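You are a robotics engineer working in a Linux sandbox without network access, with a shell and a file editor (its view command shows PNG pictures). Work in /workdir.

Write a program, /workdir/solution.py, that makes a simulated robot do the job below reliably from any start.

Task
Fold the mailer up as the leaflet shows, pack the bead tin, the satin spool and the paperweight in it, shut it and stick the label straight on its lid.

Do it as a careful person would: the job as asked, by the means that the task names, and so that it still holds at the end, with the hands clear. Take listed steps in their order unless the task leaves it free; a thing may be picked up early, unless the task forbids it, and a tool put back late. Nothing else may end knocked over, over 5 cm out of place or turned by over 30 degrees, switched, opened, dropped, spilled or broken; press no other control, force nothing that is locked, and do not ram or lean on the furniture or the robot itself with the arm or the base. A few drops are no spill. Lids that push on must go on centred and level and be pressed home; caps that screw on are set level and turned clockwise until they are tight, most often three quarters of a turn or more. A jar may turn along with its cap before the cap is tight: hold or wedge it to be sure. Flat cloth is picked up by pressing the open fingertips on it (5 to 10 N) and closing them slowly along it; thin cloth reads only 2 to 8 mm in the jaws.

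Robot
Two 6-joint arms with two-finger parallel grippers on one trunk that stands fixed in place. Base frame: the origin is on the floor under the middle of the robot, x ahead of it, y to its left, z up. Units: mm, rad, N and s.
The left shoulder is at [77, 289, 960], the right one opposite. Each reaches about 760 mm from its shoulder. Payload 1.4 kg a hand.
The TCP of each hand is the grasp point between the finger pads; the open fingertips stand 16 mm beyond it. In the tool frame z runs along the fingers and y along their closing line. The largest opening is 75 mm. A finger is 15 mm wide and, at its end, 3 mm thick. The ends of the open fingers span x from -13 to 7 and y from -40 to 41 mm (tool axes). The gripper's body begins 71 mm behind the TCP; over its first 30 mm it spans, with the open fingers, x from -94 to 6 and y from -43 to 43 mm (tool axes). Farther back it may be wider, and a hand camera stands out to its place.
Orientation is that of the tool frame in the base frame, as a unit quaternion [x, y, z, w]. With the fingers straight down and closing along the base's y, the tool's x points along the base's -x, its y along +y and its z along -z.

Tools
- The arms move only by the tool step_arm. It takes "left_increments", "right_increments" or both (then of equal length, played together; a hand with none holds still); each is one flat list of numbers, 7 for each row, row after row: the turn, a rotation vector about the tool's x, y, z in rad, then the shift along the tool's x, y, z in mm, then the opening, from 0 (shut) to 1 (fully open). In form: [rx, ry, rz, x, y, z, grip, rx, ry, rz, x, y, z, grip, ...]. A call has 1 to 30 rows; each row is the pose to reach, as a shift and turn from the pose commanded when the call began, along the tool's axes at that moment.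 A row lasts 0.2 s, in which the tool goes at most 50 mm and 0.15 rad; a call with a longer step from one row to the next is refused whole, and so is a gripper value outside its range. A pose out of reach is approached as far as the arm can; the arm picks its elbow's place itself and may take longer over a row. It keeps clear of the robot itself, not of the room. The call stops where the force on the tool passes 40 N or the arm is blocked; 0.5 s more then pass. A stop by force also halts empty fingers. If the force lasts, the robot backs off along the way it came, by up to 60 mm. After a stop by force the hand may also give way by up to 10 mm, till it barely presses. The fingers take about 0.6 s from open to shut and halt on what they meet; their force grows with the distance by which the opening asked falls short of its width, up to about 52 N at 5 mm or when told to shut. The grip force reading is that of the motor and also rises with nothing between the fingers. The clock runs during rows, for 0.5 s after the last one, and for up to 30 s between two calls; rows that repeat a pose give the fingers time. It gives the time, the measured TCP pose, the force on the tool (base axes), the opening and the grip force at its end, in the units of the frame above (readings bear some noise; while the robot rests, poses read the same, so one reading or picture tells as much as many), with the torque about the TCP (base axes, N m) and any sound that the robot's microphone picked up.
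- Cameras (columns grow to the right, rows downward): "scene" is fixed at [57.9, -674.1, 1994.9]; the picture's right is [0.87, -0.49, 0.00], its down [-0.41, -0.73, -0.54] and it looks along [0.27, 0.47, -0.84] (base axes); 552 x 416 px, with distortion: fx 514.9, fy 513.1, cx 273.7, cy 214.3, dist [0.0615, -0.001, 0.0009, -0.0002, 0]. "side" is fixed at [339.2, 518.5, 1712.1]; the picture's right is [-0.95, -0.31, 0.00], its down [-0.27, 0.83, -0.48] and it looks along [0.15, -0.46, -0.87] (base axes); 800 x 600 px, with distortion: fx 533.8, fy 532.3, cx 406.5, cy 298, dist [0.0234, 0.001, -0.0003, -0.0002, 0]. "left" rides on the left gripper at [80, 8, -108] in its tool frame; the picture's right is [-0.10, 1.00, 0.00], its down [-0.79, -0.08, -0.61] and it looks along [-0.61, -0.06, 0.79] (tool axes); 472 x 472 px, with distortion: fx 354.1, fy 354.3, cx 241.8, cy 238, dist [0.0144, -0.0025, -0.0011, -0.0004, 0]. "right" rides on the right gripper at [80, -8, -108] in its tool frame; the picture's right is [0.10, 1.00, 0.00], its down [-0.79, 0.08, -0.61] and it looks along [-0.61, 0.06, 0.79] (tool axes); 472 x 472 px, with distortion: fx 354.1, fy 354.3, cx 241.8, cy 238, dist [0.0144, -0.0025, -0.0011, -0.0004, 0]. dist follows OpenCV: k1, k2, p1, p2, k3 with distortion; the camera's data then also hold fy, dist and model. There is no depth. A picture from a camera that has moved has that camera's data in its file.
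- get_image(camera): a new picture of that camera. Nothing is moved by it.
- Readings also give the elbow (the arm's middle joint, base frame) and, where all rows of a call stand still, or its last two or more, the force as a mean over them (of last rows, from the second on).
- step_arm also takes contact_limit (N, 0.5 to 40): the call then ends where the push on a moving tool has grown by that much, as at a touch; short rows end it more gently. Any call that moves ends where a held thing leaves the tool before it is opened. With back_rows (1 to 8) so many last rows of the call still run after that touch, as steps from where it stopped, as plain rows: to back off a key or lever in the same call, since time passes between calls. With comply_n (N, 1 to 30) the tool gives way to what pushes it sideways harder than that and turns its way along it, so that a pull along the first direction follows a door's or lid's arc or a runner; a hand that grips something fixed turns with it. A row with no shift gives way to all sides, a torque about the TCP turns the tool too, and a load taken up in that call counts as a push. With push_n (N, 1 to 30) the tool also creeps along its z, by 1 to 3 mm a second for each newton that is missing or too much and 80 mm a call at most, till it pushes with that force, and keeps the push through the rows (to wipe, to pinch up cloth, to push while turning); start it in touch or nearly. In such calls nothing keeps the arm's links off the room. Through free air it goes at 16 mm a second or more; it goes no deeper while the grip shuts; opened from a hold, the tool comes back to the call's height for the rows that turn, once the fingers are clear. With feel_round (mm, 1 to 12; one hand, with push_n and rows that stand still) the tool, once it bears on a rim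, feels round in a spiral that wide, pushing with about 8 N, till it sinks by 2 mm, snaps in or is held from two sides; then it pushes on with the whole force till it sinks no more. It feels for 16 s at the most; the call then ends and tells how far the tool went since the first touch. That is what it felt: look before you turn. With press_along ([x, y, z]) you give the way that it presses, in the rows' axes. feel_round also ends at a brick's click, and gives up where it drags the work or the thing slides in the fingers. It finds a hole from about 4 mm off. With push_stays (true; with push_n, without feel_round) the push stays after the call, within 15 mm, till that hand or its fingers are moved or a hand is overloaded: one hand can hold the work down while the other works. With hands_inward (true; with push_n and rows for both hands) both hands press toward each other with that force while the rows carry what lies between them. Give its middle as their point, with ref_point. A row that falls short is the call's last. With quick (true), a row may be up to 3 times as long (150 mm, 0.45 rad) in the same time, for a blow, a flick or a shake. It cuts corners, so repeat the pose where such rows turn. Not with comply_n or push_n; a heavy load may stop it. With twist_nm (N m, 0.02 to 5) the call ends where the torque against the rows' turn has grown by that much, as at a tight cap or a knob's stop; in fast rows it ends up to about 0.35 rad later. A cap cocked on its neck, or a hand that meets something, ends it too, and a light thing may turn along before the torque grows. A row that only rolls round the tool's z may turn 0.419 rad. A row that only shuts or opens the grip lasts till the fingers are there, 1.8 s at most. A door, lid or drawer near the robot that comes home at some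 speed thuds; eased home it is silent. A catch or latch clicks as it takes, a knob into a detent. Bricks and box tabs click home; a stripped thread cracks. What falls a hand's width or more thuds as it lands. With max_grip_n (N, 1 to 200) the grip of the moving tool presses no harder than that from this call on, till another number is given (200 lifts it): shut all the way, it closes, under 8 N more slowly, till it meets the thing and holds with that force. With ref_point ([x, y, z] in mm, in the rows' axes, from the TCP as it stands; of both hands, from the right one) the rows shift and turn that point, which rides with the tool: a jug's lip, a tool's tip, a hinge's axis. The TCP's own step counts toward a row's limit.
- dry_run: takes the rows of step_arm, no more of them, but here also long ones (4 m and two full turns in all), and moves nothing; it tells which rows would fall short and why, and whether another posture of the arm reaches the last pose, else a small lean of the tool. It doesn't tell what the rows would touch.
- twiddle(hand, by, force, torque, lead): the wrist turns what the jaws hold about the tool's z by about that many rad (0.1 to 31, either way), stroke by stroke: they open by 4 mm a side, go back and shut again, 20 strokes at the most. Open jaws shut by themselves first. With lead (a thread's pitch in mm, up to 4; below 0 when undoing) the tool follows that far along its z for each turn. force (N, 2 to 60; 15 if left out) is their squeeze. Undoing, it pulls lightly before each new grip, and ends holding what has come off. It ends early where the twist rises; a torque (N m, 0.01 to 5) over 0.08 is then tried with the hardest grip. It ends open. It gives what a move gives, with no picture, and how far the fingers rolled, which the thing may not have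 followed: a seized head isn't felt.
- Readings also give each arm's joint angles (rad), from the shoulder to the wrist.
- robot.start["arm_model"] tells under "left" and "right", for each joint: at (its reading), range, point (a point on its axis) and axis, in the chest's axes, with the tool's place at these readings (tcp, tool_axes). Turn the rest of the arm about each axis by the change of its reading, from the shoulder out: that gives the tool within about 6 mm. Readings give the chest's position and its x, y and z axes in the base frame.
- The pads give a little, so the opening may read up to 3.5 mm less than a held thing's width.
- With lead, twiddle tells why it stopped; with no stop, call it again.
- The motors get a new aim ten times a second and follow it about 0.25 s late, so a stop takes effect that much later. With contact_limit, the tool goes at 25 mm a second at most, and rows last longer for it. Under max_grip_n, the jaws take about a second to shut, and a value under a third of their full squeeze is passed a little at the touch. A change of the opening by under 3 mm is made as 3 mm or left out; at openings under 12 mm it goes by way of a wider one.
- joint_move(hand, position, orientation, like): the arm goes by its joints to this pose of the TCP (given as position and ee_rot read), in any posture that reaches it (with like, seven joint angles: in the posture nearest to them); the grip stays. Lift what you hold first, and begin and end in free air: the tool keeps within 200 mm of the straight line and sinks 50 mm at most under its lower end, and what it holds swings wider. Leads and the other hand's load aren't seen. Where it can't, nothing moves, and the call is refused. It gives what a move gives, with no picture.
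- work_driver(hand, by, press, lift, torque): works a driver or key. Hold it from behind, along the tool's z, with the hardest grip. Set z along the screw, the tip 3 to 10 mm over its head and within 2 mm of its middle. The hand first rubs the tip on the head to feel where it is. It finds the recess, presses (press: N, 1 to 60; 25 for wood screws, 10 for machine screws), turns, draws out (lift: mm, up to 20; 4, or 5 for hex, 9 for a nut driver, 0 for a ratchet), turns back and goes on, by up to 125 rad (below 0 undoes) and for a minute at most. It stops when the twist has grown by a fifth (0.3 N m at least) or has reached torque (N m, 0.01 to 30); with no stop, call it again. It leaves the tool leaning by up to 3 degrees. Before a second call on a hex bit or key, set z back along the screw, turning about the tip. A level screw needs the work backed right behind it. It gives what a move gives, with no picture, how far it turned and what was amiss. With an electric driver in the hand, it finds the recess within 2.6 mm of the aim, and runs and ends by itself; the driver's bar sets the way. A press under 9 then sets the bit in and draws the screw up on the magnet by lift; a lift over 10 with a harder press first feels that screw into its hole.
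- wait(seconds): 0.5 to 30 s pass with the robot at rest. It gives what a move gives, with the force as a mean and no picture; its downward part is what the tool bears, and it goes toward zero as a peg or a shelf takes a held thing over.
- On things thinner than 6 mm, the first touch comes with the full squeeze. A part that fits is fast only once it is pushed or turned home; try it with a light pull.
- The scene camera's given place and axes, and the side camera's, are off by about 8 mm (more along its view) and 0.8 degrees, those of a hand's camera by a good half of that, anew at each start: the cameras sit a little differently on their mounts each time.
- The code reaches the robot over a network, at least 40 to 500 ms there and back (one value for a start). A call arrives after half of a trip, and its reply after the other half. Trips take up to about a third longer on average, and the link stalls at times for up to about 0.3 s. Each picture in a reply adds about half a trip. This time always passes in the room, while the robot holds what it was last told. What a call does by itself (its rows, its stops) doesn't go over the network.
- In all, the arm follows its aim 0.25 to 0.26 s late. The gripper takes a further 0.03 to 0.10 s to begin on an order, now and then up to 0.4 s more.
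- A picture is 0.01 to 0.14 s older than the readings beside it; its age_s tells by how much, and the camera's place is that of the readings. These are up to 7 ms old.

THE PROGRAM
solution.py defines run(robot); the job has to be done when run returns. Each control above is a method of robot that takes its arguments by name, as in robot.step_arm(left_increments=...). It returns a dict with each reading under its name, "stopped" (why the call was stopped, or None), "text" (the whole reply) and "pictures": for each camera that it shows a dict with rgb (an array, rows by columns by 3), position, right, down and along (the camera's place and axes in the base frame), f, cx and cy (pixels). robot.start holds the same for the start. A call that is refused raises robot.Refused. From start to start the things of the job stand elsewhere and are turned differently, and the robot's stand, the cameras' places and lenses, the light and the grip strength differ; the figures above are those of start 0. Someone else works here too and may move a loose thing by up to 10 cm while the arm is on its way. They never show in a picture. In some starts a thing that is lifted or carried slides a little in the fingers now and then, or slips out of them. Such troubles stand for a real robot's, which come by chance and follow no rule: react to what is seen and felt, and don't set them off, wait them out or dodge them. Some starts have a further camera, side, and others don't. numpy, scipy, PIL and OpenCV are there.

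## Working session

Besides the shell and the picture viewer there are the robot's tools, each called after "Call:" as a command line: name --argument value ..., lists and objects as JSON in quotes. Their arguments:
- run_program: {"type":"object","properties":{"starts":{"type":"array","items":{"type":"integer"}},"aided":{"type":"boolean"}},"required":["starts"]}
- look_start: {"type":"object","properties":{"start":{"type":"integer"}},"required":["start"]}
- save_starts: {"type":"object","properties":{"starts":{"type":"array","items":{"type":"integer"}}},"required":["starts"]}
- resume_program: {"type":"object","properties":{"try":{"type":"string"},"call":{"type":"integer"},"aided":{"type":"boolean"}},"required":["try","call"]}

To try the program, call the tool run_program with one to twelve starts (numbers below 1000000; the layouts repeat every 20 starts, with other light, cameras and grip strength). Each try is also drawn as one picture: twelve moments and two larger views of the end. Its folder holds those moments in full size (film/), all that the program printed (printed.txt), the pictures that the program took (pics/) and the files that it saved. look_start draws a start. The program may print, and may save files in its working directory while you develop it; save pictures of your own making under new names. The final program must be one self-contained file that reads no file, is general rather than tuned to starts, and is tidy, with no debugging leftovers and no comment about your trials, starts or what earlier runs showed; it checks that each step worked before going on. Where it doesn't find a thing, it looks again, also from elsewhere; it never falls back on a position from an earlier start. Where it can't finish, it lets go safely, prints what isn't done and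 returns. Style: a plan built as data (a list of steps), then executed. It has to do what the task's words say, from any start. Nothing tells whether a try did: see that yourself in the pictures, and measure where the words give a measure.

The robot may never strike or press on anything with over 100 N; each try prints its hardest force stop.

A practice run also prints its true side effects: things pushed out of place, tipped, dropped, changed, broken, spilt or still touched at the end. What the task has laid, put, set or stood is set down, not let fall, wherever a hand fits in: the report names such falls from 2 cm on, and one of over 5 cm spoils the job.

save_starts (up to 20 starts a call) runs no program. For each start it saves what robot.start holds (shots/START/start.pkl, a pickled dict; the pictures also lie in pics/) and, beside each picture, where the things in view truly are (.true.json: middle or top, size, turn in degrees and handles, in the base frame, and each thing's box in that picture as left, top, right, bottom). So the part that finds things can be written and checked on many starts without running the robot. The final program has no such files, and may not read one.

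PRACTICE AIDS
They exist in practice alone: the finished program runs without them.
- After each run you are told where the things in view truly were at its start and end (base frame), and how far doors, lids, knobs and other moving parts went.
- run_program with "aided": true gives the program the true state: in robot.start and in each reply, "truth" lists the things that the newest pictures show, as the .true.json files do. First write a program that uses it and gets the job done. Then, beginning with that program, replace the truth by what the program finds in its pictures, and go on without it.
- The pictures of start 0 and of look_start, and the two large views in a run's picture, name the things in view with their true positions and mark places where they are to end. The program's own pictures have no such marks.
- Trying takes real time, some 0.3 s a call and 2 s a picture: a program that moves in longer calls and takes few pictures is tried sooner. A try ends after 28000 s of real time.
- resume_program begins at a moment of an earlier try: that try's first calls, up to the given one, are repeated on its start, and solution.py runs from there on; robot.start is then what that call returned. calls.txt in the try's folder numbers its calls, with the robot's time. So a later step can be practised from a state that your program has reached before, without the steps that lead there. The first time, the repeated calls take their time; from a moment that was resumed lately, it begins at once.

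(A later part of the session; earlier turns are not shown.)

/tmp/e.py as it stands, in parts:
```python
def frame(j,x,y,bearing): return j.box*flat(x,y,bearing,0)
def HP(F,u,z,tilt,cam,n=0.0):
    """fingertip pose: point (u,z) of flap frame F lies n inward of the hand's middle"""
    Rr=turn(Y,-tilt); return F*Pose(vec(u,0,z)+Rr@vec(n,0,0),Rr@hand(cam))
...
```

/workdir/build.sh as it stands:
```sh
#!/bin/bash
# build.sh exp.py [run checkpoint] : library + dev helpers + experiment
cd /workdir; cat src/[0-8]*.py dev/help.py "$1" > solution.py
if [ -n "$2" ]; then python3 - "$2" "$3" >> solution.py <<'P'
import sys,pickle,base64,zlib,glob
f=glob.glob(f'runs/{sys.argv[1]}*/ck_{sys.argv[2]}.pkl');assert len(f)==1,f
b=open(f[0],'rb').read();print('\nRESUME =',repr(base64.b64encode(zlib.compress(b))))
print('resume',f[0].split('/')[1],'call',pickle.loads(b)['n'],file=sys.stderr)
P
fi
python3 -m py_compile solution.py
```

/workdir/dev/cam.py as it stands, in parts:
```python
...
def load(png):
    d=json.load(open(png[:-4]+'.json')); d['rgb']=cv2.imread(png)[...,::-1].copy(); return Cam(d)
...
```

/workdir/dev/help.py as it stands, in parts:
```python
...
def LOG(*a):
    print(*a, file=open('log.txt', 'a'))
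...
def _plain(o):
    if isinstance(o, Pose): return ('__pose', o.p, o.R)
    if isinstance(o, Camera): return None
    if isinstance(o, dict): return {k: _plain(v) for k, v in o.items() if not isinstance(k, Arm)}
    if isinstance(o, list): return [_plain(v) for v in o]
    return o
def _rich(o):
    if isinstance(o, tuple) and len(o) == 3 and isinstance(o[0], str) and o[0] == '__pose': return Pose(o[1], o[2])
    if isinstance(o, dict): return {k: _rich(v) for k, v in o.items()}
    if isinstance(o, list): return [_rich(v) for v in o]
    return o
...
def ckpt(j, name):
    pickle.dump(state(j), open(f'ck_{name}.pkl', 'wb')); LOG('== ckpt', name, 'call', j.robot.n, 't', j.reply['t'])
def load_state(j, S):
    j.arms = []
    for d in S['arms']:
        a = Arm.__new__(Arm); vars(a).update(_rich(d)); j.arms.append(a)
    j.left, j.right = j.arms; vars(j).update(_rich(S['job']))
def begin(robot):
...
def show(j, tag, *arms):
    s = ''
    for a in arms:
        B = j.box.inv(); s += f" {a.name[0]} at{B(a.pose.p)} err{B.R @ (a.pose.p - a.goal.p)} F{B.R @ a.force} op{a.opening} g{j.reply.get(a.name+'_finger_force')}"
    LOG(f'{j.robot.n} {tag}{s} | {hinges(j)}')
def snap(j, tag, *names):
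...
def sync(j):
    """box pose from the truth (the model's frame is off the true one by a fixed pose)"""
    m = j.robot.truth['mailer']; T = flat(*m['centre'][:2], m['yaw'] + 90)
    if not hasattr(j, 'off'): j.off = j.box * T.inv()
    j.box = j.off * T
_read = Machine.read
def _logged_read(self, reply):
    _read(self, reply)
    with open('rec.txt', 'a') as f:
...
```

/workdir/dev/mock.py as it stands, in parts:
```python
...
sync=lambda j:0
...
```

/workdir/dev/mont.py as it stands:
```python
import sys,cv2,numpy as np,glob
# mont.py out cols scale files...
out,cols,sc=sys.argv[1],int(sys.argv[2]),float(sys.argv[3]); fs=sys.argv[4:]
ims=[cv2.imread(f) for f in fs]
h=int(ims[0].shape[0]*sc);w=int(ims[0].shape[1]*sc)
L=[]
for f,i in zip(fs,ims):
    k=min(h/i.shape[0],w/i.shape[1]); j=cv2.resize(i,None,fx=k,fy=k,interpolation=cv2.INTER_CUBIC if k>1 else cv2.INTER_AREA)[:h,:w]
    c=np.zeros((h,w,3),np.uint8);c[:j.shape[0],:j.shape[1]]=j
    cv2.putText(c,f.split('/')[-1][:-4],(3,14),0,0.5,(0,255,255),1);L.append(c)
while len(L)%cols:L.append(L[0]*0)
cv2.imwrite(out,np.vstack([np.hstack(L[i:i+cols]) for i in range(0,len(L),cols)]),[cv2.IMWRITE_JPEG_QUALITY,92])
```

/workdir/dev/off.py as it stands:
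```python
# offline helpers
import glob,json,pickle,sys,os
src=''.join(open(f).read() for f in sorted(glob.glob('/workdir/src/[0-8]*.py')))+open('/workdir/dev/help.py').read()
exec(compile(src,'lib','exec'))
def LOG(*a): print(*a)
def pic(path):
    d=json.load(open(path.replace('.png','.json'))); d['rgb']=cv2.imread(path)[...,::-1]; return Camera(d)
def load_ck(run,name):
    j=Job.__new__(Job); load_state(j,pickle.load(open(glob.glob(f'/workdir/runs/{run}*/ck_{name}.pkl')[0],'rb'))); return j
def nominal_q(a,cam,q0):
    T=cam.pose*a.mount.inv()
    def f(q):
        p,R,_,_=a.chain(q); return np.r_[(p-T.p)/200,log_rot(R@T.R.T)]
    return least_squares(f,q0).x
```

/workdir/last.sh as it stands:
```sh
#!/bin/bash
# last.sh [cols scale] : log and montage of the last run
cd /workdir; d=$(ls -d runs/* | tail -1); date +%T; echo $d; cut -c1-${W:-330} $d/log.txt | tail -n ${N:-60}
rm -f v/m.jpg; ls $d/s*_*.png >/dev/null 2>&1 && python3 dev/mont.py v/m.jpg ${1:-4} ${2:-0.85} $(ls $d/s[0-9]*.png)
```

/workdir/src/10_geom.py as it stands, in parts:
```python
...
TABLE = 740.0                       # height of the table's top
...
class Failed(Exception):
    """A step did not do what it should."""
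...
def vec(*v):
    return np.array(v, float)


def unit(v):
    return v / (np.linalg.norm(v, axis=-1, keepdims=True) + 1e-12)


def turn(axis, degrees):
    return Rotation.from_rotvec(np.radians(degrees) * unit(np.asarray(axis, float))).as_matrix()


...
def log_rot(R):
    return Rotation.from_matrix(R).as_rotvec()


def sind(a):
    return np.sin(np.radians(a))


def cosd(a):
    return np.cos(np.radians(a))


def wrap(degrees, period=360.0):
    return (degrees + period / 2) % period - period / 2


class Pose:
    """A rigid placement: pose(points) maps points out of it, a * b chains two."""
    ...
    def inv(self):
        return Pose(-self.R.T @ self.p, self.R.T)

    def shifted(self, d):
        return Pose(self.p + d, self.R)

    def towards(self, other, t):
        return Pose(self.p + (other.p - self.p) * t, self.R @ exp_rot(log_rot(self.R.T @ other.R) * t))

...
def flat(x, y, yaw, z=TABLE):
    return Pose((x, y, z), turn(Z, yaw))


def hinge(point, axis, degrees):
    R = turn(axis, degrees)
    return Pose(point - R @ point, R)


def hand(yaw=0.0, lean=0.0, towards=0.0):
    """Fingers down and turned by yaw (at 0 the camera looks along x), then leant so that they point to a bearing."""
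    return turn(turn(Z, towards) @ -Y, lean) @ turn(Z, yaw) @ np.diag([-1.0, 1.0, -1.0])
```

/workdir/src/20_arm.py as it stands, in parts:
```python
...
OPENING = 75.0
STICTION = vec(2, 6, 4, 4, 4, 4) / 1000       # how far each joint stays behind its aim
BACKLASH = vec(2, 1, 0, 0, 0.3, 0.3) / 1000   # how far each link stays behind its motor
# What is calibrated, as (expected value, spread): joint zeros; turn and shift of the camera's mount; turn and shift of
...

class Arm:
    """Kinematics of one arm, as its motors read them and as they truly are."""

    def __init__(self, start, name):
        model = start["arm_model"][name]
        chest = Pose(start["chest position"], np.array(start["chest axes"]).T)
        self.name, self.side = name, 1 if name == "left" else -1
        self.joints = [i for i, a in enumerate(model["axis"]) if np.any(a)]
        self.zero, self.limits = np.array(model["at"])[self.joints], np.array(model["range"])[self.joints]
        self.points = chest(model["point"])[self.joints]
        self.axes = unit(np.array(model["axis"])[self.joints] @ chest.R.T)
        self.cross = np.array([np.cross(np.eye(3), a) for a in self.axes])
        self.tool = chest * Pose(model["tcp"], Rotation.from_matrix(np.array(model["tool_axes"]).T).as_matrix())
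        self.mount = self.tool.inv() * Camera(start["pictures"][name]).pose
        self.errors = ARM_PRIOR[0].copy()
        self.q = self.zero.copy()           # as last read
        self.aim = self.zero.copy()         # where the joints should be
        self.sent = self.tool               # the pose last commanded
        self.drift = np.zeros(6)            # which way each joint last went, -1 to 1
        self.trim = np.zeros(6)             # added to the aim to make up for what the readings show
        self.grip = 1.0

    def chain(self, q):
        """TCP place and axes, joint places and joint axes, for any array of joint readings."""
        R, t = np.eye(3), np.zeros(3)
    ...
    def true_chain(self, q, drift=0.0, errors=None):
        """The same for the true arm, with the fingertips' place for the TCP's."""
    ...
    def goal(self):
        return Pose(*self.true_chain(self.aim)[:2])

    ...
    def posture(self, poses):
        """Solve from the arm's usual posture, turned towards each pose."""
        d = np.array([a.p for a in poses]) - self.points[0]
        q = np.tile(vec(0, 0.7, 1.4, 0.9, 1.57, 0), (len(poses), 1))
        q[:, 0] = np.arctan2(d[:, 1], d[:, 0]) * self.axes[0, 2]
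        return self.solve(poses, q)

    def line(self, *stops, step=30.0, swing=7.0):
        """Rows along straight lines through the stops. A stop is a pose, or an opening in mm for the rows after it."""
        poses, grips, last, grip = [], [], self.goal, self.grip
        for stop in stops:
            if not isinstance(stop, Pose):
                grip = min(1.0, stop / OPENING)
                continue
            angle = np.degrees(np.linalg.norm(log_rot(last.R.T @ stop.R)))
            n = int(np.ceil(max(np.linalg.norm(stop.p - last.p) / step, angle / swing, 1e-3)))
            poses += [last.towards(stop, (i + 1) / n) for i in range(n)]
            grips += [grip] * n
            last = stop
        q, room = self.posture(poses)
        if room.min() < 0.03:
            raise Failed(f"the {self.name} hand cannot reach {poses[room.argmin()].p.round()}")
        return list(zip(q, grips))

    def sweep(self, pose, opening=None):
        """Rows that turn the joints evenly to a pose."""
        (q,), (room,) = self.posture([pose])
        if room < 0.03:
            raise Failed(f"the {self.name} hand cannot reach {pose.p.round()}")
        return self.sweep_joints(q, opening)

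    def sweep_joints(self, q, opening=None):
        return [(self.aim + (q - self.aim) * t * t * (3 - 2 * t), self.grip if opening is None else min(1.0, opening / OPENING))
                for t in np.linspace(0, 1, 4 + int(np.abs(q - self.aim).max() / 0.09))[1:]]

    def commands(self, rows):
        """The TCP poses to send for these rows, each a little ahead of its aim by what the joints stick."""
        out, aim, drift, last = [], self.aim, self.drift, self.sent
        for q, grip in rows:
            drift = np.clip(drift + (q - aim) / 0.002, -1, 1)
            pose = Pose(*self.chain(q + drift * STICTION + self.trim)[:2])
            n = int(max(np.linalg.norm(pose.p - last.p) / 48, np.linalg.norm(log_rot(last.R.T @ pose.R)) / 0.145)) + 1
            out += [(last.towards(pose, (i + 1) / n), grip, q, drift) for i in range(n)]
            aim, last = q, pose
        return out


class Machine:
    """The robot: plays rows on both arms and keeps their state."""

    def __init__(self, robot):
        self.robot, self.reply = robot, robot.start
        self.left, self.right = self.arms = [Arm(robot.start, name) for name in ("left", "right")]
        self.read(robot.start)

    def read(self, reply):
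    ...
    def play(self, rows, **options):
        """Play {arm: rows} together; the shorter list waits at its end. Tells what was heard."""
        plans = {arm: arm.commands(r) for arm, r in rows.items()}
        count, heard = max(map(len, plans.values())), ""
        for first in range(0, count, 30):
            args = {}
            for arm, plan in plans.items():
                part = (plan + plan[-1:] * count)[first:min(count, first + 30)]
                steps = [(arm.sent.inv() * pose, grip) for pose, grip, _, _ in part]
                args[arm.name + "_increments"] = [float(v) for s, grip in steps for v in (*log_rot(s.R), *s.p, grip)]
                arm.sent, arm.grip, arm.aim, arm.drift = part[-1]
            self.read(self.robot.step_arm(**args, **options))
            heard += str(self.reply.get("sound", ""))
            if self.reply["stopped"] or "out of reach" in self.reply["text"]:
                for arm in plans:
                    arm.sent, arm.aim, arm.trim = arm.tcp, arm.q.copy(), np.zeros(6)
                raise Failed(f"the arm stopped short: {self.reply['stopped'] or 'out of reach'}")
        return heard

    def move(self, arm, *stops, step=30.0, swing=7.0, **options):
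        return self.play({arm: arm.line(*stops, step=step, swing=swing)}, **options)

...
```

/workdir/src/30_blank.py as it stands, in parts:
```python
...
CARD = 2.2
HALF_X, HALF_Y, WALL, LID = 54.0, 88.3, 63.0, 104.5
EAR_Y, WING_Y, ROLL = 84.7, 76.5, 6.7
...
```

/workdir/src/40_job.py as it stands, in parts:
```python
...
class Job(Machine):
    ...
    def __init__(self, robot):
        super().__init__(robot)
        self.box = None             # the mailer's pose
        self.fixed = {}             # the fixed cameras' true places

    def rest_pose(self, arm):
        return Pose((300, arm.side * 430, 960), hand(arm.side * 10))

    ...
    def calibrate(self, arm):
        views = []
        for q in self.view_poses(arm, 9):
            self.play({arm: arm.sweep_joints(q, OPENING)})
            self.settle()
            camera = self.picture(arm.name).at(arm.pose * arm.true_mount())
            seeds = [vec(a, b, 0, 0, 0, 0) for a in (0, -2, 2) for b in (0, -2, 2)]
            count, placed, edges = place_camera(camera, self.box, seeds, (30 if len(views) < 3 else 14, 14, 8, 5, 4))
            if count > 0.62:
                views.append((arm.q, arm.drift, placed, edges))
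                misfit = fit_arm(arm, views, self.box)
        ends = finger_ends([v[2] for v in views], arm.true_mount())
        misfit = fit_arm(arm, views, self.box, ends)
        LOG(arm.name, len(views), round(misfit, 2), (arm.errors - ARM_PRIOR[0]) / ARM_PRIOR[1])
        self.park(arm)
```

```bash
cd /workdir && python3 - <<'E'
s=open('src/20_arm.py').read()
s=s.replace('''BACKLASH =''','''STIFFNESS = vec(75, 72, 70, 15, 10.5, 10) * 1000    # of the joints, in N mm a rad
BACKLASH =''')
s=s.replace('''class Arm:
''','''class Press:
    """A force that the hand is to exert at a point given from the fingertips, in the hand's axes."""

    def __init__(self, force=(0, 0, 0), at=(0, 0, 0)):
        self.force, self.at = np.array(force, float), np.array(at, float)

    def wrench(self, pose):
        return np.r_[self.force, np.cross(pose.R @ self.at, self.force)]


class Arm:
''')
s=s.replace('''        self.grip = 1.0

''','''        self.grip = 1.0
        self.wrench = np.zeros(6)           # the force and torque that the hand is told to exert

''',1)
a=s.index('    def line('); b=s.index('    def sweep(')
s=s[:a]+'''    def line(self, *stops, step=30.0, swing=7.0):
        """Rows along straight lines. A stop is a pose, or else an opening in mm or a Press for the poses after it."""
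        poses, grips, wrenches, last, grip, wrench, press = [], [], [], self.goal, self.grip, self.wrench, None
        for stop in stops:
            if isinstance(stop, Press):
                press = stop
            elif not isinstance(stop, Pose):
                grip = min(1.0, stop / OPENING)
            else:
                after = wrench if press is None else press.wrench(stop)
                angle = np.degrees(np.linalg.norm(log_rot(last.R.T @ stop.R)))
                n = int(np.ceil(max(np.linalg.norm(stop.p - last.p) / step, angle / swing, np.abs(after - wrench)[:3].max() / 4, 1e-3)))
                poses += [last.towards(stop, (i + 1) / n) for i in range(n)]
                grips += [grip] * n
                wrenches += list(np.linspace(wrench, after, n + 1)[1:])
                last, wrench = stop, after
        q, room = self.posture(poses)
        if room.min() < 0.03:
            raise Failed(f"the {self.name} hand cannot reach {poses[room.argmin()].p.round()}")
        return list(zip(q, grips, wrenches))

'''+s[b:]
s=s.replace('''        return [(self.aim + (q - self.aim) * t * t * (3 - 2 * t), self.grip if opening is None else min(1.0, opening / OPENING))
''','''        grip = self.grip if opening is None else min(1.0, opening / OPENING)
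        return [(self.aim + (q - self.aim) * t * t * (3 - 2 * t), grip, np.zeros(6))
''')
a=s.index('    def commands('); b=s.index('class Machine')
s=s[:a]+'''    def commands(self, rows):
        """The TCP poses to send for these rows: ahead of their aims by what the joints stick and give."""
        out, aim, drift, last = [], self.aim, self.drift, self.sent
        for q, grip, wrench in rows:
            drift = np.clip(drift + (q - aim) / 0.002, -1, 1)
            tip, _, points, axes = self.true_chain(q)
            give = (np.cross(axes, tip - points) @ wrench[:3] + axes @ wrench[3:]) / STIFFNESS
            pose = Pose(*self.chain(q + drift * STICTION + give + self.trim)[:2])
            n = int(max(np.linalg.norm(pose.p - last.p) / 48, np.linalg.norm(log_rot(last.R.T @ pose.R)) / 0.145)) + 1
            out += [(last.towards(pose, (i + 1) / n), grip, q, drift, wrench) for i in range(n)]
            aim, last = q, pose
        return out


'''+s[b:]
s=s.replace("for pose, grip, _, _ in part]","for pose, grip, *_ in part]").replace("arm.sent, arm.grip, arm.aim, arm.drift = part[-1]","arm.sent, arm.grip, arm.aim, arm.drift, arm.wrench = part[-1]")
s=s.replace("arm.sent, arm.aim, arm.trim = arm.tcp, arm.q.copy(), np.zeros(6)","arm.sent, arm.aim, arm.trim, arm.wrench = arm.tcp, arm.q.copy(), np.zeros(6), np.zeros(6)")
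open('src/20_arm.py','w').write(s)
s=open('dev/help.py').read()
s=s.replace("a = Arm.__new__(Arm); vars(a)","a = Arm.__new__(Arm); a.wrench = np.zeros(6); vars(a)")
s=s[:s.index('_read = Machine.read')]
s=s.replace("""F{B.R @ a.force} op""","""rot{B.R @ np.degrees(log_rot(a.pose.R @ a.goal.R.T))} F{B.R @ a.force} op""")
open('dev/help.py','w').write(s)
E
cat > dev/e4.py <<'E'
def experiment(j):
    L,R=j.arms; B=j.box
    def H(z): return B*Pose((0,40,z),hand(90,25,-90))
    j.play({L:L.sweep(H(80),0)}); j.move(L,H(12)); j.move(L,H(4),Press((0,0,-20)),H(4),step=4); show(j,'hold',L); ckpt(j,'hold')
    F=frame(j,0,-158,-90); cam=90; Lp=61.4; op=60
    def K(u,z,t): return HP(F,u,z,t,cam,-op/2)
    def P(u,z):
        at=vec(0,op/2,0); at*=np.sign(K(0,0,0).R@at@F.R[:,0]); return Press(F.R@vec(u,0,z),at)
    j.play({R:R.sweep(K(Lp+5,80,-6),op)}); j.move(R,K(Lp+5,10,-6)); j.move(R,K(Lp+5,0,-6),P(0,-3),K(Lp+5,0,-6),step=3); show(j,'down',R)
    for d in (4,8):
        j.move(R,P(-d,-3),K(Lp,0,-6),step=2); show(j,f'd{d}',R)
    for z in (5,15,25,35,45):
        j.move(R,P(-7*np.sqrt(Lp**2-z*z)/Lp,7*z/Lp*(z<30)),K(np.sqrt(Lp**2-z*z),z,-6-z/4),step=3); show(j,f'z{z}',R)
    snap(j,'a','side','right')
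    for u in (0,-20):
        j.move(R,Press(),K(u,45,-15),step=4); show(j,f'u{u}',R)
    j.move(R,K(20,45,-15),step=4); show(j,'rest',R); snap(j,'b','side','right')
E
cat dev/prim.py dev/e4.py > /tmp/e.py; ./build.sh /tmp/e.py 011 cal && python3 dev/mock.py 14
```

```text
mock t 29 okresume 011_start14 call 67
```

Call:
resume_program --try "011_start14" --call 67 --aided true

```text
start 14: the program ran to its end; ended at 144 s after 20 calls; force stops 0; side effects: order box is still touched; order box right inner is still touched; picture: runs/023_start14/film.png
truly, at the start (base frame, mm): mailer middle [356.0, 108.0, 741.0], turned -88.0 degrees; bead tin middle [399.0, -214.0, 758.0], turned -74.0 degrees; mailer inside top [360.0, 108.0, 743.0], turned -88.0 degrees; satin spool middle [312.0, -230.0, 758.0], turned -74.0 degrees; paperweight middle [482.0, -185.0, 758.0], turned -68.0 degrees; label middle [371.0, 424.0, 815.0], turned -107.0 degrees; mailer left outer wall middle [352.0, 228.0, 741.0], turned to -0.0 degrees (shut 90.0, open 0.0); mailer left wall top middle [350.0, 263.0, 741.0], turned to 0.0 degrees (shut 90.0, open 0.0); mailer left front ear middle [268.0, 213.0, 741.0], turned to -0.0 degrees (shut 90.0, open 0.0); mailer left back ear middle [436.0, 220.0, 741.0], turned to 0.0 degrees (shut 90.0, open 0.0); mailer front wall middle [271.0, 105.0, 741.0], turned to 0.0 degrees (shut 90.0, open 0.0); mailer left inner wall middle [349.0, 297.0, 741.0], turned to 0.0 degrees (shut 90.0, open 0.0); mailer back wall middle [442.0, 111.0, 741.0], turned to -0.0 degrees (shut 90.0, open 0.0); mailer left lid wing middle [522.0, 215.0, 741.0], turned to 0.0 degrees (shut 90.0, open 0.0); mailer lid middle [526.0, 115.0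, 741.0], turned to -0.0 degrees (shut 90.0, open 0.0); mailer right outer wall middle [361.0, -12.0, 741.0], turned to -0.0 degrees (shut 90.0, open 0.0)
truly, at the end (base frame, mm): mailer middle [356.0, 108.0, 741.0], turned -88.0 degrees; bead tin middle [399.0, -214.0, 758.0], turned -74.0 degrees; mailer inside top [360.0, 108.0, 743.0], turned -88.0 degrees; satin spool middle [312.0, -230.0, 758.0], turned -74.0 degrees; paperweight middle [482.0, -185.0, 758.0], turned -68.0 degrees; label middle [371.0, 424.0, 815.0], turned -107.0 degrees; mailer right inner wall middle [363.0, -59.0, 772.0], turned to 66.1 degrees (shut 90.0, open 0.0); mailer left outer wall middle [352.0, 228.0, 741.0], turned to 0.0 degrees (shut 90.0, open 0.0); mailer right wall top middle [362.0, -47.0, 742.0], turned to 7.5 degrees (shut 90.0, open 0.0); mailer right outer wall middle [361.0, -12.0, 741.0], turned to -0.1 degrees (shut 90.0, open 0.0); mailer front wall middle [271.0, 105.0, 742.0], turned to 0.0 degrees (shut 90.0, open 0.0); mailer back wall middle [442.0, 111.0, 741.0], turned to 0.0 degrees (shut 90.0, open 0.0); mailer left front ear middle [268.0, 213.0, 742.0], turned to 0.0 degrees (shut 90.0, open 0.0); mailer left back ear middle [436.0, 220.0, 741.0], turned to 0.0 degrees (shut 90.0, open 0.0); mailer left wall top middle [350.0, 263.0, 742.0], turned to -0.0 degrees (shut 90.0, open 0.0); mailer right front ear middle [277.0, -4.0, 742.0], turned to 0.0 degrees (shut 90.0, open 0.0)
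truly, parts that move: mailer left outer wall turns from 90 (shut) to 0 (open) degrees: -0 at the start, -0 to -0 on the way, 0 at the end; mailer left wall top turns from 90 (shut) to 0 (open) degrees: 0 at the start, 0 to 0 on the way, -0 at the end; mailer left front ear turns from 90 (shut) to 0 (open) degrees: -0 at the start, -0 to -0 on the way, 0 at the end; mailer left back ear turns from 90 (shut) to 0 (open) degrees: 0 at the start, 0 to 0 on the way, 0 at the end; mailer front wall turns from 90 (shut) to 0 (open) degrees: 0 at the start, 0 to 0 on the way, 0 at the end; mailer left inner wall turns from 90 (shut) to 0 (open) degrees: 0 at the start, 0 to 0 on the way, -0 at the end; mailer back wall turns from 90 (shut) to 0 (open) degrees: -0 at the start, -0 to -0 on the way, 0 at the end; mailer left lid wing turns from 90 (shut) to 0 (open) degrees: 0 at the start, 0 to 0 on the way, 0 at the end
```

```bash
cd /workdir && ./last.sh 4 0.8
```

```text
23:56:02
runs/023_start14
70 hold l at[-1.1 43.8  3.2] err[-1.1  3.8 -0.8] rot[0.8 0.3 0.3] F[-1.7  3.9 27. ] op0.0 g40.9 | M[356.0, 108.0, 741.0] 2 tilt0 
== ckpt hold call 70 t 120.9
73 down r at[  -0.6 -195.7    2.3] err[-0.6 -1.1 -0.9] rot[-0.   0.2 -0.2] F[-4.7 -2.3  4.5] op60.0 g0.0 | M[356.0, 108.0, 741.0] 2 tilt0 
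74 d4 r at[  -0.5 -186.9    3.9] err[-0.5  2.6  0.7] rot[ 0.9  0.2 -0.3] F[-2.8 -5.2  0.6] op60.3 g2.1 | M[356.0, 108.0, 741.0] 2 tilt0 
75 d8 r at[  -0.7 -185.2    3.5] err[-0.7  4.3  0.3] rot[ 0.9  0.4 -0.2] F[ -4.4 -10.    1. ] op60.5 g3.3 | M[356.0, 108.0, 741.0] 2 tilt0 
76 z5 r at[  -1.5 -184.7   11.4] err[-1.5  4.7  2.6] rot[0.2 0.2 0.3] F[ 2.6 -4.6 -0.4] op60.5 g2.3 | M[356.0, 108.0, 741.0] 2 tilt0 Row=2 Riw=1 Rwt=1
77 z15 r at[  -1.2 -183.5   24.5] err[-1.2  4.5  4.5] rot[0.5 0.4 0.4] F[ 1.1 -4.2 -0.9] op60.5 g2.8 | M[356.0, 108.0, 741.0] 2 tilt0 Row=2 Riw=6 Rwt=6
78 z25 r at[  -1.1 -179.    41.8] err[-1.1  5.8 10.4] rot[1.1 0.3 0.1] F[ 3.3 -4.6  0.8] op60.5 g2.0 | M[356.0, 108.0, 741.0] 2 tilt0 Row=4 Riw=12 Rwt=12
79 z35 r at[  -1.1 -178.1   46. ] err[-1.1  1.3  3.4] rot[-0.2  0.2  0. ] F[ 2.7 -4.4 -0.5] op60.5 g2.5 | M[356.0, 108.0, 741.0] 2 tilt0 Row=5 Riw=13 Rwt=13
80 z45 r at[  -0.7 -174.5   55.1] err[-0.7 -3.3  1.2] rot[-1.   0.4 -0.1] F[ 0.6 -3.  -0.4] op60.3 g1.3 | M[356.0, 108.0, 741.0] 2 tilt0 Row=5 Riw=15 Rwt=17
82 snap a | M[356.0, 108.0, 741.0] 2 tilt0 Row=5 Riw=15 Rwt=17
83 u0 r at[  -0.2 -164.    53.8] err[ -0.2 -35.    1. ] rot[-7.   0.6 -0.7] F[-2.9 -8.4  5.6] op60.5 g2.8 | M[356.0, 108.0, 741.0] 2 tilt0 Riw=21 Rwt=28
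84 u-20 r at[  -0.5 -129.8   68.9] err[ -0.5 -20.8  16.2] rot[-3.9  0.4 -0.7] F[-1.7 -4.8  9.9] op60.0 g0.3 | M[356.0, 108.0, 741.0] 2 tilt0 Riw=70 Rwt=18
85 rest r at[  -0.5 -144.5   68.5] err[-0.5  4.5 15.7] rot[ 2.   0.3 -0.2] F[2.5 0.6 5. ] op60.0 g0.4 | M[356.0, 108.0, 741.0] 2 tilt0 Riw=69 Rwt=7
87 snap b | M[356.0, 108.0, 741.0] 2 tilt0 Riw=66 Rwt=7
```

```bash
cd /workdir && cat dev/shape.py | cut -c1-220 | head -45; python3 - <<'E'
exec(open('dev/off.py').read())
j=load_ck('011','cal')
for a in j.arms[:1]:
    T=a.tool.inv(); print(T(a.points)); print((a.axes@a.tool.R).round(2)); print(a.limits.round(2).tolist())
for i,l in enumerate(pickle.load(open('dev/layouts.pkl','rb'))):
    B=flat(*l['box']).inv()
    print(i,np.round(l['box']),'feeder',B((*l['feeder'][:2],740))[:2].round(),round(wrap(l['feeder'][2]-l['box'][2],90)),'board',B((*l['board'][:2],740))[:2].round(),round(wrap(l['board'][2]-l['box'][2],180)))
E
```

```text
import numpy as np,cv2
from scipy.ndimage import map_coordinates
from scipy.optimize import least_squares
from scipy.spatial.transform import Rotation as Rot
HALF=[[(-106.6,0),(-108,5.4),(-112,9.4),(-117.4,10.8),(-117.4,86)],[(-115,89),(-114,108.6),(-99.1,135.1),(-61,135.1)],[(-55.8,137),(-55.8,151)],
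[(-51.6,160),(-48.6,219.4),(-41,219.4)],[(-15,219.4),(15,219.4)],[(41,219.4),(48.6,219.4),(51.6,160)],[(55.8,151),(55.8,137)],[(61,135.1),(99.1,135.1),(114,108.6),(115,92)],
[(122.2,92),(129.4,103),(138.7,113),(162.8,131),(196.1,131),(214.9,78.2)],[(226,72.8),(265,72.5),(278.5,58),(278.5,0)],
[(17.7,79.9),(38.8,79.9),(38.8,83.5),(17.7,83.5),(17.7,79.9)],[(-38.8,79.9),(-17.7,79.9),(-17.7,83.5),(-38.8,83.5),(-38.8,79.9)]]
def samples(step=3):
    X=[];N=[]
    for l in HALF:
        l=np.array(l,float)
        for a,b in zip(l,l[1:]):
            n=max(1,int(np.linalg.norm(b-a)/step));t=(np.arange(n)+1)/(n+1); d=(b-a)/np.linalg.norm(b-a)
            X.append(a+t[:,None]*(b-a)); N.append(np.tile([-d[1],d[0]],(n,1)))
    X=np.vstack(X);N=np.vstack(N)
    return np.vstack([X,X*[1,-1]]),np.vstack([N,N*[1,-1]])
def prep(c):
    f=np.log(c.rgb.astype(np.float32)+4); c.k=f[...,0]+f[...,2]-2*f[...,1]
    c.bad=cv2.dilate(cv2.morphologyEx((c.rgb.max(2)<75).astype(np.uint8),cv2.MORPH_OPEN,np.ones((5,5))),np.ones((7,7)))
def moved(c,x):
    import copy;d=copy.copy(c);d.R=Rot.from_rotvec(x[:3]/100).as_matrix()@c.R;d.p=c.p+x[3:];return d
def match(c,W,WN,rad):
    u=c.proj(W);T=np.cross(WN,[0,0,1]);v=c.proj(W+T*.5)-u;v/=np.linalg.norm(v,axis=1)[:,None]+1e-9;n=np.c_[-v[:,1],v[:,0]]
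    n*=np.sign(((c.proj(W+WN)-u)*n).sum(1))[:,None]
    t=np.arange(-rad,rad+.1,.5);G=u[:,None]+t[None,:,None]*n[:,None]
    f=lambda I,o=1,cv=0:map_coordinates(I,[G[...,1],G[...,0]],order=o,cval=cv)
    bad=f(c.bad,0,1)>0
    I=f(c.k);g=np.zeros_like(I);g[:,3:-3]=(I[:,:-6]-I[:,6:]);b=np.zeros_like(bad);b[:,3:-3]=bad[:,:-6]|bad[:,6:];g[b]=0;thr=.2
    j=np.argmax(g*(1-.3*abs(t)/rad),1);ok=g[np.arange(len(j)),j]>thr
    w=np.clip(g-.6*g[np.arange(len(j)),j][:,None],0,None)*(abs(t[None]-t[j][:,None])<3);tt=(w*t).sum(1)/(w.sum(1)+1e-9)
    return ok,u+tt[:,None]*n,n
def pnp(c,W,WN,starts,rads=(30,20,12,8,5,4)):
    best=None
    for x in starts:
        for rad in rads:
            ok,m,n=match(moved(c,x),W,WN,rad)
            s=least_squares(lambda x:np.r_[((moved(c,x).proj(W[ok])-m[ok])*n[ok]).sum(1),x[:3]/(4 if rad>5 else 30),x[3:]/(8 if rad>5 else 60)],x,loss='cauchy',f_scale=rad/5,max_nfev=8);x=s.x
        sc=(abs(s.fun[:-6])<1).sum()
        if best is None or sc>best[0]:best=(sc,x,ok,m,n,s.jac)
    return best
[[ 283.9  109.9   42.4]
 [ 265.6  103.9    1.2]
 [ 194.5   81.3 -252.1]
 [ -44.1    0.3 -240.2]
 [ -81.4  -12.7 -166.3]
 [ -43.9    0.  -131. ]]
[[-0.  -0.   1. ]
 [-0.3  0.9  0. ]
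 [-0.3  0.9  0. ]
 [-0.3  0.9  0. ]
 [-0.9 -0.3  0. ]
 [ 0.  -0.  -1. ]]
[[-2.58, 3.02], [-1.54, 2.06], [0.03, 3.05], [-1.54, 1.54], [0.03, 3.11], [-2.06, 2.06]]
0 [403.  73.  19.] feeder [164. 263.] -22 board [ -42. -354.] -27
1 [327.  89.  -9.] feeder [-62. 319.] 3 board [  95. -276.] 23
2 [299. 158.  11.] feeder [144. 319.] -7 board [  21. -356.] -34
3 [370. 125.   1.] feeder [ 68. 316.] -24 board [   6. -351.] 14
4 [371. 108. -12.] feeder [-41. 365.] 5 board [  77. -271.] 26
5 [456.  39.  20.] feeder [ 83. 328.] -37 board [-107. -277.] -11
6 [431.  43.  18.] feeder [128. 277.] -29 board [-117. -325.] -15
7 [324. 187.  12.] feeder [109. 287.] -10 board [-107. -373.] -16
8 [362. 151.  37.] feeder [160. 292.] 27 board [-206. -268.] -49
9 [413. 211.  -7.] feeder [ 14. 303.] -23 board [  88. -306.] 7
10 [388.  91.  36.] feeder [148. 229.] -23 board [-241. -301.] -28
11 [301.  65.  -5.] feeder [ 44. 332.] -2 board [  87. -312.] 7
12 [449.  78. -31.] feeder [-212.  283.] 41 board [ 171. -273.] 6
13 [462. 134.   2.] feeder [ 47. 324.] -31 board [   2. -311.] 16
14 [356. 108.   2.] feeder [ 63. 303.] -19 board [  31. -318.] 14
15 [443. -50. -18.] feeder [-86. 366.] 23 board [  75. -284.] 18
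16 [310.  34.  26.] feeder [201. 233.] -3 board [-131. -310.] -22
17 [321. 126.  15.] feeder [136. 273.] 19 board [-107. -332.] -31
18 [426.  60. -21.] feeder [-109.  299.] -3 board [ 129. -324.] 24
19 [303. 193.  33.] feeder [211. 262.] -38 board [-110. -301.] -26
```

```bash
cd /workdir && cat > src/32_model.py <<'E'


def panel_table():
    """Each panel, parents first: (parent, the middle of its crease, the bearing it lies out along, its outline)."""
    def both(*half):
        return [*half, *[(x, -y) for x, y in half[::-1]]]

    panels = {"floor": (None, (0, 0), 0, both((-HALF_X, HALF_Y), (HALF_X, HALF_Y))),
              "front wall": ("floor", (-HALF_X, 0), 180, both((-117.4, 86), (-HALF_X, 86))),
              "back wall": ("floor", (HALF_X, 0), 0, both((HALF_X, 86), (117, 86))),
              "lid": ("back wall", (117, 0), 0, both((117, 77.5), (221.5, 77.5))),
              "tuck": ("lid", (221.5, 0), 0, both((221.5, 72.7), (265, 72.5), (278.5, 58)))}
    ear = [(56.5, EAR_Y), (115, EAR_Y), (114, 108.6), (99.1, 135.1), (57, 135.1)]
    wing = [(118, WING_Y), (122.2, 92), (129.4, 103), (138.7, 113), (162.8, 131), (196.1, 131), (215.5, WING_Y)]
    for side, s in (("left", 1), ("right", -1)):
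        for name, parent, (x, y), outline in (
                ("front ear", "front wall", (-85.5, EAR_Y), [(-x, y) for x, y in ear]),
                ("back ear", "back wall", (85.5, EAR_Y), ear),
                ("outer wall", "floor", (0, HALF_Y), [(-55.8, HALF_Y), (-55.8, 151.3), (55.8, 151.3), (55.8, HALF_Y)]),
                ("wall top", side + " outer wall", (0, 151.3), [(-53, 151.3), (-52, 158), (52, 158), (53, 151.3)]),
                ("inner wall", side + " wall top", (0, 158), [(-51.6, 158), (-48.6, 219.4), (48.6, 219.4), (51.6, 158)]),
                ("lid wing", "lid", (170, WING_Y), wing)):
            panels[f"{side} {name}"] = (parent, (x, s * y), s * 90, [(x, s * y) for x, y in outline])
    return panels


PANELS = panel_table()


def crease_frame(name):
    """A crease's frame in the flat blank: x runs out along the panel, y along the crease."""
    _, (x, y), bearing, _ = PANELS[name]
    return flat(x, y, bearing, CARD / 2)


def panel_poses(box, angles):
    """For each panel, the pose that takes the flat blank's points to where that panel has them."""
    poses = {"floor": box}
    for name, (parent, *_) in list(PANELS.items())[1:]:
        crease = crease_frame(name)
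        poses[name] = poses[parent] * hinge(crease.p, -crease.R[:, 1], angles[name])
    return poses


# ---------------------------------------------------------------- keeping clear

class Slab:
    """A convex outline with a thickness, as something to keep clear of."""

    def __init__(self, pose, outline, low, high):
        corners = np.array(outline, float)
        normals = unit((np.roll(corners, -1, axis=0) - corners) @ np.array([[0, -1.0], [1, 0]]))
        self.normals = normals * np.sign(((corners - corners.mean(axis=0)) * normals).sum(axis=1))[:, None]
        self.pose, self.offsets, self.low, self.high = pose, (corners * self.normals).sum(axis=1), low, high

    def distance(self, points):
        p = (points - self.pose.p) @ self.pose.R
        across, up = (p[..., :2] @ self.normals.T - self.offsets).max(axis=-1), np.maximum(self.low - p[..., 2], p[..., 2] - self.high)
        return np.hypot(np.maximum(across, 0), np.maximum(up, 0)) + np.minimum(np.maximum(across, up), 0)


def block(pose, half_x, half_y, height):
    return Slab(pose, [(half_x, half_y), (half_x, -half_y), (-half_x, -half_y), (-half_x, half_y)], -50, height)


PLINTH = block(flat(-30, 0, 0), 200, 430, 115)      # the robot's own stand


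def hand_balls(side):
    """Balls that fill a shut hand, from its fingertips: x, y, z, radius, and the share of the opening they move by."""
    balls = [(x, s * r, z, r, s / 2) for z, r, n in ((-13, 3.3, 3), (-23, 4.7, 3), (-35, 6.5, 3), (-49, 9, 3), (-63, 12, 3))
             for x in np.linspace(0.75 * z - 6 + r, 6 - r, n) for s in (-1, 1)]
    balls += [(x, s * 32, -85, 11, s / 8) for x in (-83, -55, -28, -1) for s in (-1, 0, 1)]
    balls += [(-44, 0, z, 30, 0) for z in (-120, -150)] + [(88, side * 8, -131, 21, 0), (55, side * 5, -118, 14, 0), (20, 0, -110, 16, 0)]
    return np.array(balls)


FINGER_BALLS = 30                                   # how many of them belong to the fingers


def arm_balls(arm, rows):
    """Centres (row, ball, 3) and radii of the balls that fill a hand and its arm."""
    tip, R, joints, axes = arm.true_chain(np.array([row[0] for row in rows]))
    balls, openings = hand_balls(arm.side), OPENING * np.array([row[1] for row in rows])
    local = balls[:, :3] + openings[:, None, None] * balls[:, 4:] * Y
    wrist = tip - R @ vec(44, 0, 182)
    links = [wrist, joints[:, 4], joints[:, 4] + 0.6 * (joints[:, 4] - wrist), (wrist + joints[:, 3]) / 2]
    links += [joints[:, a] + t * (joints[:, a - 1] - joints[:, a]) for a in (3, 2) for t in (0, 0.2, 0.4, 0.6, 0.8)]
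    centres = np.concatenate([tip[:, None] + local @ R.swapaxes(1, 2), np.stack(links, axis=1)], axis=1)
    return centres, np.r_[balls[:, 3], 32, 32, 30, 34, np.full(10, 40.0)]
E
cat > src/50_moves.py <<'E'

    # ------------------------------------------------------------ moving about

    def other(self, arm):
        return self.right if arm is self.left else self.left

    def clearance(self, arm, rows, angles=None, touching=(), other_rows=None):
        """The least room round an arm along these rows, and what it is to. The fingers may meet the touching panels."""
        centres, radii = arm_balls(arm, rows)
        poses, other = panel_poses(self.box, {**self.angles, **(angles or {})}), self.other(arm)
        room = {name: (thing.distance(centres) - radii).min() for name, thing in {**self.things, "stand": PLINTH}.items()}
        room["table"] = (centres[..., 2] - radii - TABLE)[:, FINGER_BALLS:].min()
        for name, pose in poses.items():
            gaps = Slab(pose, PANELS[name][3], 0, CARD).distance(centres) - radii
            room[name] = min(gaps[:, FINGER_BALLS:].min(), np.inf if name in touching else gaps[:, :FINGER_BALLS].min() + 6)
        for theirs, sizes in [arm_balls(other, other_rows or [(other.aim, other.grip)])]:
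            theirs = theirs if len(theirs) == len(centres) else theirs[-1:]
            room["other arm"] = (np.linalg.norm(centres[:, :, None] - theirs[:, None], axis=3) - radii[:, None] - sizes).min() - 8
        name = min(room, key=room.get)
        return room[name], name

    def travel(self, arm, pose, opening):
        """Take a hand through free air to a pose, by the first way that leaves room."""
        (goal,), (room,) = arm.posture([pose])
        if room < 0.03:
            raise Failed(f"the {arm.name} hand cannot reach {pose.p.round()}")

        def aside(p, back, up):
            return p.shifted(up * Z - back * p.R[:, 2])

        here, ways = arm.goal, []
        for back, up in ((0, 60), (70, 0), (50, 80), (0, 150), (120, 60)):
            ways += [[aside(here, back, up)], [aside(pose, back, up)], [aside(here, back, up), aside(pose, back, up)]]
        ways += [way[:1] + [self.rest_pose(arm)] + way[1:] for way in ways[2::3]]
        best = (-np.inf, None, None)
        for way in [[]] + ways:
            q, room = arm.posture(way + [pose])
            if room.min() > 0.05 or not way:
                rows = arm.sweep_joints(*q, opening=opening)
                best = max(best, (*self.clearance(arm, rows[2:]), rows), key=lambda b: b[0])
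                if best[0] > 14:
                    break
        LOG('   travel', arm.name, round(best[0]), best[1], len(way))
        self.play({arm: best[2]})

    def crease(self, name, along=0.0):
        """A crease's frame as it stands now, moved along the crease."""
        return panel_poses(self.box, self.angles)[PANELS[name][0]] * crease_frame(name) * Pose((0, along, 0))
E
python3 - <<'E'
s=open('/workdir/src/20_arm.py').read()
a=s.index('    def sweep_joints'); b=s.index('    def commands')
s=s[:a]+'''    def sweep_joints(self, *stops, opening=None):
        """Rows that turn the joints evenly through these readings, easing off and in."""
        grip, path = self.grip if opening is None else min(1.0, opening / OPENING), np.array([self.aim, *stops])
        gone = np.r_[0, np.cumsum((np.abs(np.diff(path, axis=0)) * vec(1, 1, 1, 0.8, 0.8, 0.7)).max(axis=1) + 1e-6)]
        t = np.linspace(0, 1, 4 + int(gone[-1] / 0.075))[1:]
        return [(q, grip, np.zeros(6)) for q in np.transpose([np.interp(t * t * (3 - 2 * t) * gone[-1], gone, j) for j in path.T])]

'''+s[b:]
s=s.replace("return self.sweep_joints(q, opening)","return self.sweep_joints(q, opening=opening)")
open('/workdir/src/20_arm.py','w').write(s)
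s=open('/workdir/src/40_job.py').read()
s=s.replace("arm.sweep_joints(q, OPENING)","arm.sweep_joints(q, opening=OPENING)").replace('''        self.fixed = {} ''','''        self.angles = dict.fromkeys(PANELS, 0.0)
        self.things = {}            # what else stands on the table
        self.fixed = {} ''').rstrip()+'\n'
open('/workdir/src/40_job.py','w').write(s)
s=open('/workdir/dev/help.py').read()
s=s.replace("j.left, j.right = j.arms; vars(j)","j.angles = dict.fromkeys(PANELS, 0.0); j.things = {}\n    j.left, j.right = j.arms; vars(j)")
s=s.replace("    if isinstance(o, Camera): return None\n","    if isinstance(o, Camera): return None\n    if isinstance(o, Slab): return ('__slab', _plain(vars(o)))\n")
s=s.replace("def _rich(o):\n","def _rich(o):\n    if isinstance(o, tuple) and len(o) == 2 and isinstance(o[0], str) and o[0] == '__slab':\n        b = Slab.__new__(Slab); vars(b).update(_rich(o[1])); return b\n")
s=s.replace("    j.box = j.off * T\n","""    j.box = j.off * T
    for n, t in j.robot.truth.items():
        if 'now' in t and n in j.robot.fresh: j.angles[n[7:].replace(' flap', '').replace('lid tuck','tuck')] = t['now']
""")
open('/workdir/dev/help.py','w').write(s)
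E
cat shots/*/pics/*.true.json | grep -o '"name": "[^"]*"' | sort | uniq -c
```

```text
     80 "name": "bead tin"
     12 "name": "label feeder"
     80 "name": "label"
     60 "name": "mailer back wall"
     68 "name": "mailer front wall"
     80 "name": "mailer inside"
     44 "name": "mailer left back ear"
     76 "name": "mailer left front ear"
     60 "name": "mailer left inner wall"
      8 "name": "mailer left lid wing"
     76 "name": "mailer left outer wall"
     68 "name": "mailer left wall top"
      8 "name": "mailer lid"
     28 "name": "mailer right back ear"
     64 "name": "mailer right front ear"
     36 "name": "mailer right inner wall"
      8 "name": "mailer right lid wing"
     64 "name": "mailer right outer wall"
     56 "name": "mailer right wall top"
     80 "name": "mailer"
     48 "name": "order picking board"
     80 "name": "paperweight"
     80 "name": "satin spool"
```

```bash
cd /workdir && cat > src/60_fold.py <<'E'

    # ------------------------------------------------------------ ways to fold

    def pin(self, arm, x, y, R, force=18.0):
        """Hold the mailer down with shut fingertips."""
        pose = self.box * Pose((x, y, CARD + 6 * abs(R[2, 0]) + 2.5 * abs(R[2, 1])), R)
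        self.travel(arm, pose.shifted(-40 * pose.R[:, 2]), 0)
        self.move(arm, pose.shifted(-8 * pose.R[:, 2]), step=10)
        self.move(arm, pose, Press(-force * Z), pose, step=3)

    def unpin(self, arm):
        self.move(arm, Press(), arm.goal, arm.goal.shifted(6 * Z), arm.goal.shifted(-40 * arm.goal.R[:, 2]), step=8)

    def lift_edge(self, arm, crease, length, start, end, yaw, lean=0.0):
        """Press one fingertip against a panel's far edge and take the edge round its crease."""
        opening = 40.0

        def stop(angle, out=0.0, up=0.0, squeeze=0.0, down=0.0):
            leant = lean * np.clip((angle - 10) / 45, 0, 1)
            R = turn(Y, 8) @ turn(X, -leant) @ hand(yaw)
            corner = vec(-6 * np.sign(R[2, 0]) * min(1, abs(leant) / 8), opening / 2 * np.sign(R[0, 1]), 0)
            radial = vec(cosd(angle), 0, sind(angle))
            edge = length * radial + vec(out, 0, up - 0.7)
            return Press(crease.R @ (-squeeze * radial - down * Z), corner), crease * Pose(edge - R @ corner, R)

        sink = -min(6, length * sind(start))
        self.travel(arm, stop(start, 4, 40)[1], opening)
        self.move(arm, *stop(start, 4, 8), step=10)
        self.move(arm, *stop(start, 4, sink), *stop(start, 4, sink, 0, 3 * (start < 5)), *stop(start, 0, sink, 8, 3 * (start < 5)), step=3)
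        show(self,'edge',arm)
        for part in np.array_split(np.linspace(start, end, 25)[1:],4):
            self.move(arm, *[s for a in part for s in stop(a, 0, sink * (1 - (a - start) / (end - start)), 6)], step=4)
            show(self,f'lift{a if 0 else part[-1]:.0f}',arm)
        self.move(arm, *stop(end, 0, 0), *stop(end, 0, 25), step=8)
E
cat > dev/e4.py <<'E'
def experiment(j):
    L,R=j.arms
    j.pin(L,25,55,hand(0,35,-90)); show(j,'hold',L)
    j.lift_edge(R,j.crease('front wall',45),63.4,0,112,-90); snap(j,'f','side','left'); sync(j)
    j.unpin(L); j.travel(L,j.rest_pose(L),75); ckpt(j,'front')
    j.pin(R,15,-40,hand(0,35,70)); show(j,'hold',R)
    j.lift_edge(L,j.crease('back wall',103),60.5,0,85,90,35); snap(j,'b','side','right'); sync(j); ckpt(j,'back')
E
cat dev/e4.py > /tmp/e.py; ./build.sh /tmp/e.py 011 cal && python3 dev/mock.py 14; grep travel /tmp/mock/log.txt
```

```text
mock t 58 ok
   travel left 46 floor 0
   travel right 15 stand 0
   travel left 53 other arm 0
   travel right 43 floor 0
   travel left 53 left lid wing 0resume 011_start14 call 67
```

Call:
resume_program --try "011_start14" --call 67 --aided true

```text
start 14: the program ran to its end; ended at 173 s after 28 calls; force stops 0; side effects: order box is still touched; picture: runs/024_start14/film.png
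truly, at the start (base frame, mm): mailer middle [356.0, 108.0, 741.0], turned -88.0 degrees; bead tin middle [399.0, -214.0, 758.0], turned -74.0 degrees; mailer inside top [360.0, 108.0, 743.0], turned -88.0 degrees; satin spool middle [312.0, -230.0, 758.0], turned -74.0 degrees; paperweight middle [482.0, -185.0, 758.0], turned -68.0 degrees; label middle [371.0, 424.0, 815.0], turned -107.0 degrees; mailer left outer wall middle [352.0, 228.0, 741.0], turned to -0.0 degrees (shut 90.0, open 0.0); mailer left wall top middle [350.0, 263.0, 741.0], turned to 0.0 degrees (shut 90.0, open 0.0); mailer left front ear middle [268.0, 213.0, 741.0], turned to -0.0 degrees (shut 90.0, open 0.0); mailer left back ear middle [436.0, 220.0, 741.0], turned to 0.0 degrees (shut 90.0, open 0.0); mailer front wall middle [271.0, 105.0, 741.0], turned to 0.0 degrees (shut 90.0, open 0.0); mailer left inner wall middle [349.0, 297.0, 741.0], turned to 0.0 degrees (shut 90.0, open 0.0); mailer back wall middle [442.0, 111.0, 741.0], turned to -0.0 degrees (shut 90.0, open 0.0); mailer left lid wing middle [522.0, 215.0, 741.0], turned to 0.0 degrees (shut 90.0, open 0.0); mailer lid middle [526.0, 115.0, 741.0], turned to -0.0 degrees (shut 90.0, open 0.0); mailer right outer wall middle [361.0, -12.0, 741.0], turned to -0.0 degrees (shut 90.0, open 0.0)
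truly, at the end (base frame, mm): mailer middle [358.0, 106.0, 741.0], turned -85.0 degrees; bead tin middle [399.0, -214.0, 758.0], turned -74.0 degrees; mailer inside top [362.0, 106.0, 743.0], turned -85.0 degrees; satin spool middle [312.0, -230.0, 758.0], turned -74.0 degrees; paperweight middle [482.0, -185.0, 758.0], turned -68.0 degrees; label middle [371.0, 424.0, 815.0], turned -107.0 degrees; mailer right outer wall middle [369.0, -14.0, 742.0], turned to 0.1 degrees (shut 90.0, open 0.0); mailer back wall middle [443.0, 114.0, 741.0], turned to 0.0 degrees (shut 90.0, open 0.0); mailer right back ear middle [452.0, 6.0, 742.0], turned to 0.1 degrees (shut 90.0, open 0.0); mailer front wall middle [273.0, 98.0, 742.0], turned to 0.5 degrees (shut 90.0, open 0.0); mailer right wall top middle [373.0, -48.0, 742.0], turned to -0.0 degrees (shut 90.0, open 0.0); mailer left back ear middle [432.0, 222.0, 742.0], turned to 0.0 degrees (shut 90.0, open 0.0); mailer left outer wall middle [347.0, 225.0, 742.0], turned to 0.1 degrees (shut 90.0, open 0.0); mailer right front ear middle [285.0, -10.0, 742.0], turned to 0.0 degrees (shut 90.0, open 0.0); mailer left wall top middle [344.0, 260.0, 742.0], turned to -0.0 degrees (shut 90.0, open 0.0); mailer left inner wall middle [340.0, 294.0, 742.0], turned to -0.0 degrees (shut 90.0, open 0.0)
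truly, parts that move: mailer left outer wall turns from 90 (shut) to 0 (open) degrees: -0 at the start, -0 to 0.1 on the way, 0.1 at the end; mailer left wall top turns from 90 (shut) to 0 (open) degrees: 0 at the start, 0 to 0 on the way, -0 at the end; mailer left front ear turns from 90 (shut) to 0 (open) degrees: -0 at the start, -0 to -0 on the way, 0 at the end; mailer left back ear turns from 90 (shut) to 0 (open) degrees: 0 at the start, 0 to 0 on the way, 0 at the end; mailer front wall turns from 90 (shut) to 0 (open) degrees: 0 at the start, 0 to 0.5 on the way, 0.5 at the end; mailer left inner wall turns from 90 (shut) to 0 (open) degrees: 0 at the start, 0 to 0 on the way, -0 at the end; mailer back wall turns from 90 (shut) to 0 (open) degrees: -0 at the start, -0 to -0 on the way, 0 at the end; mailer left lid wing turns from 90 (shut) to 0 (open) degrees: 0 at the start, 0 to 0 on the way, 0 at the end
```

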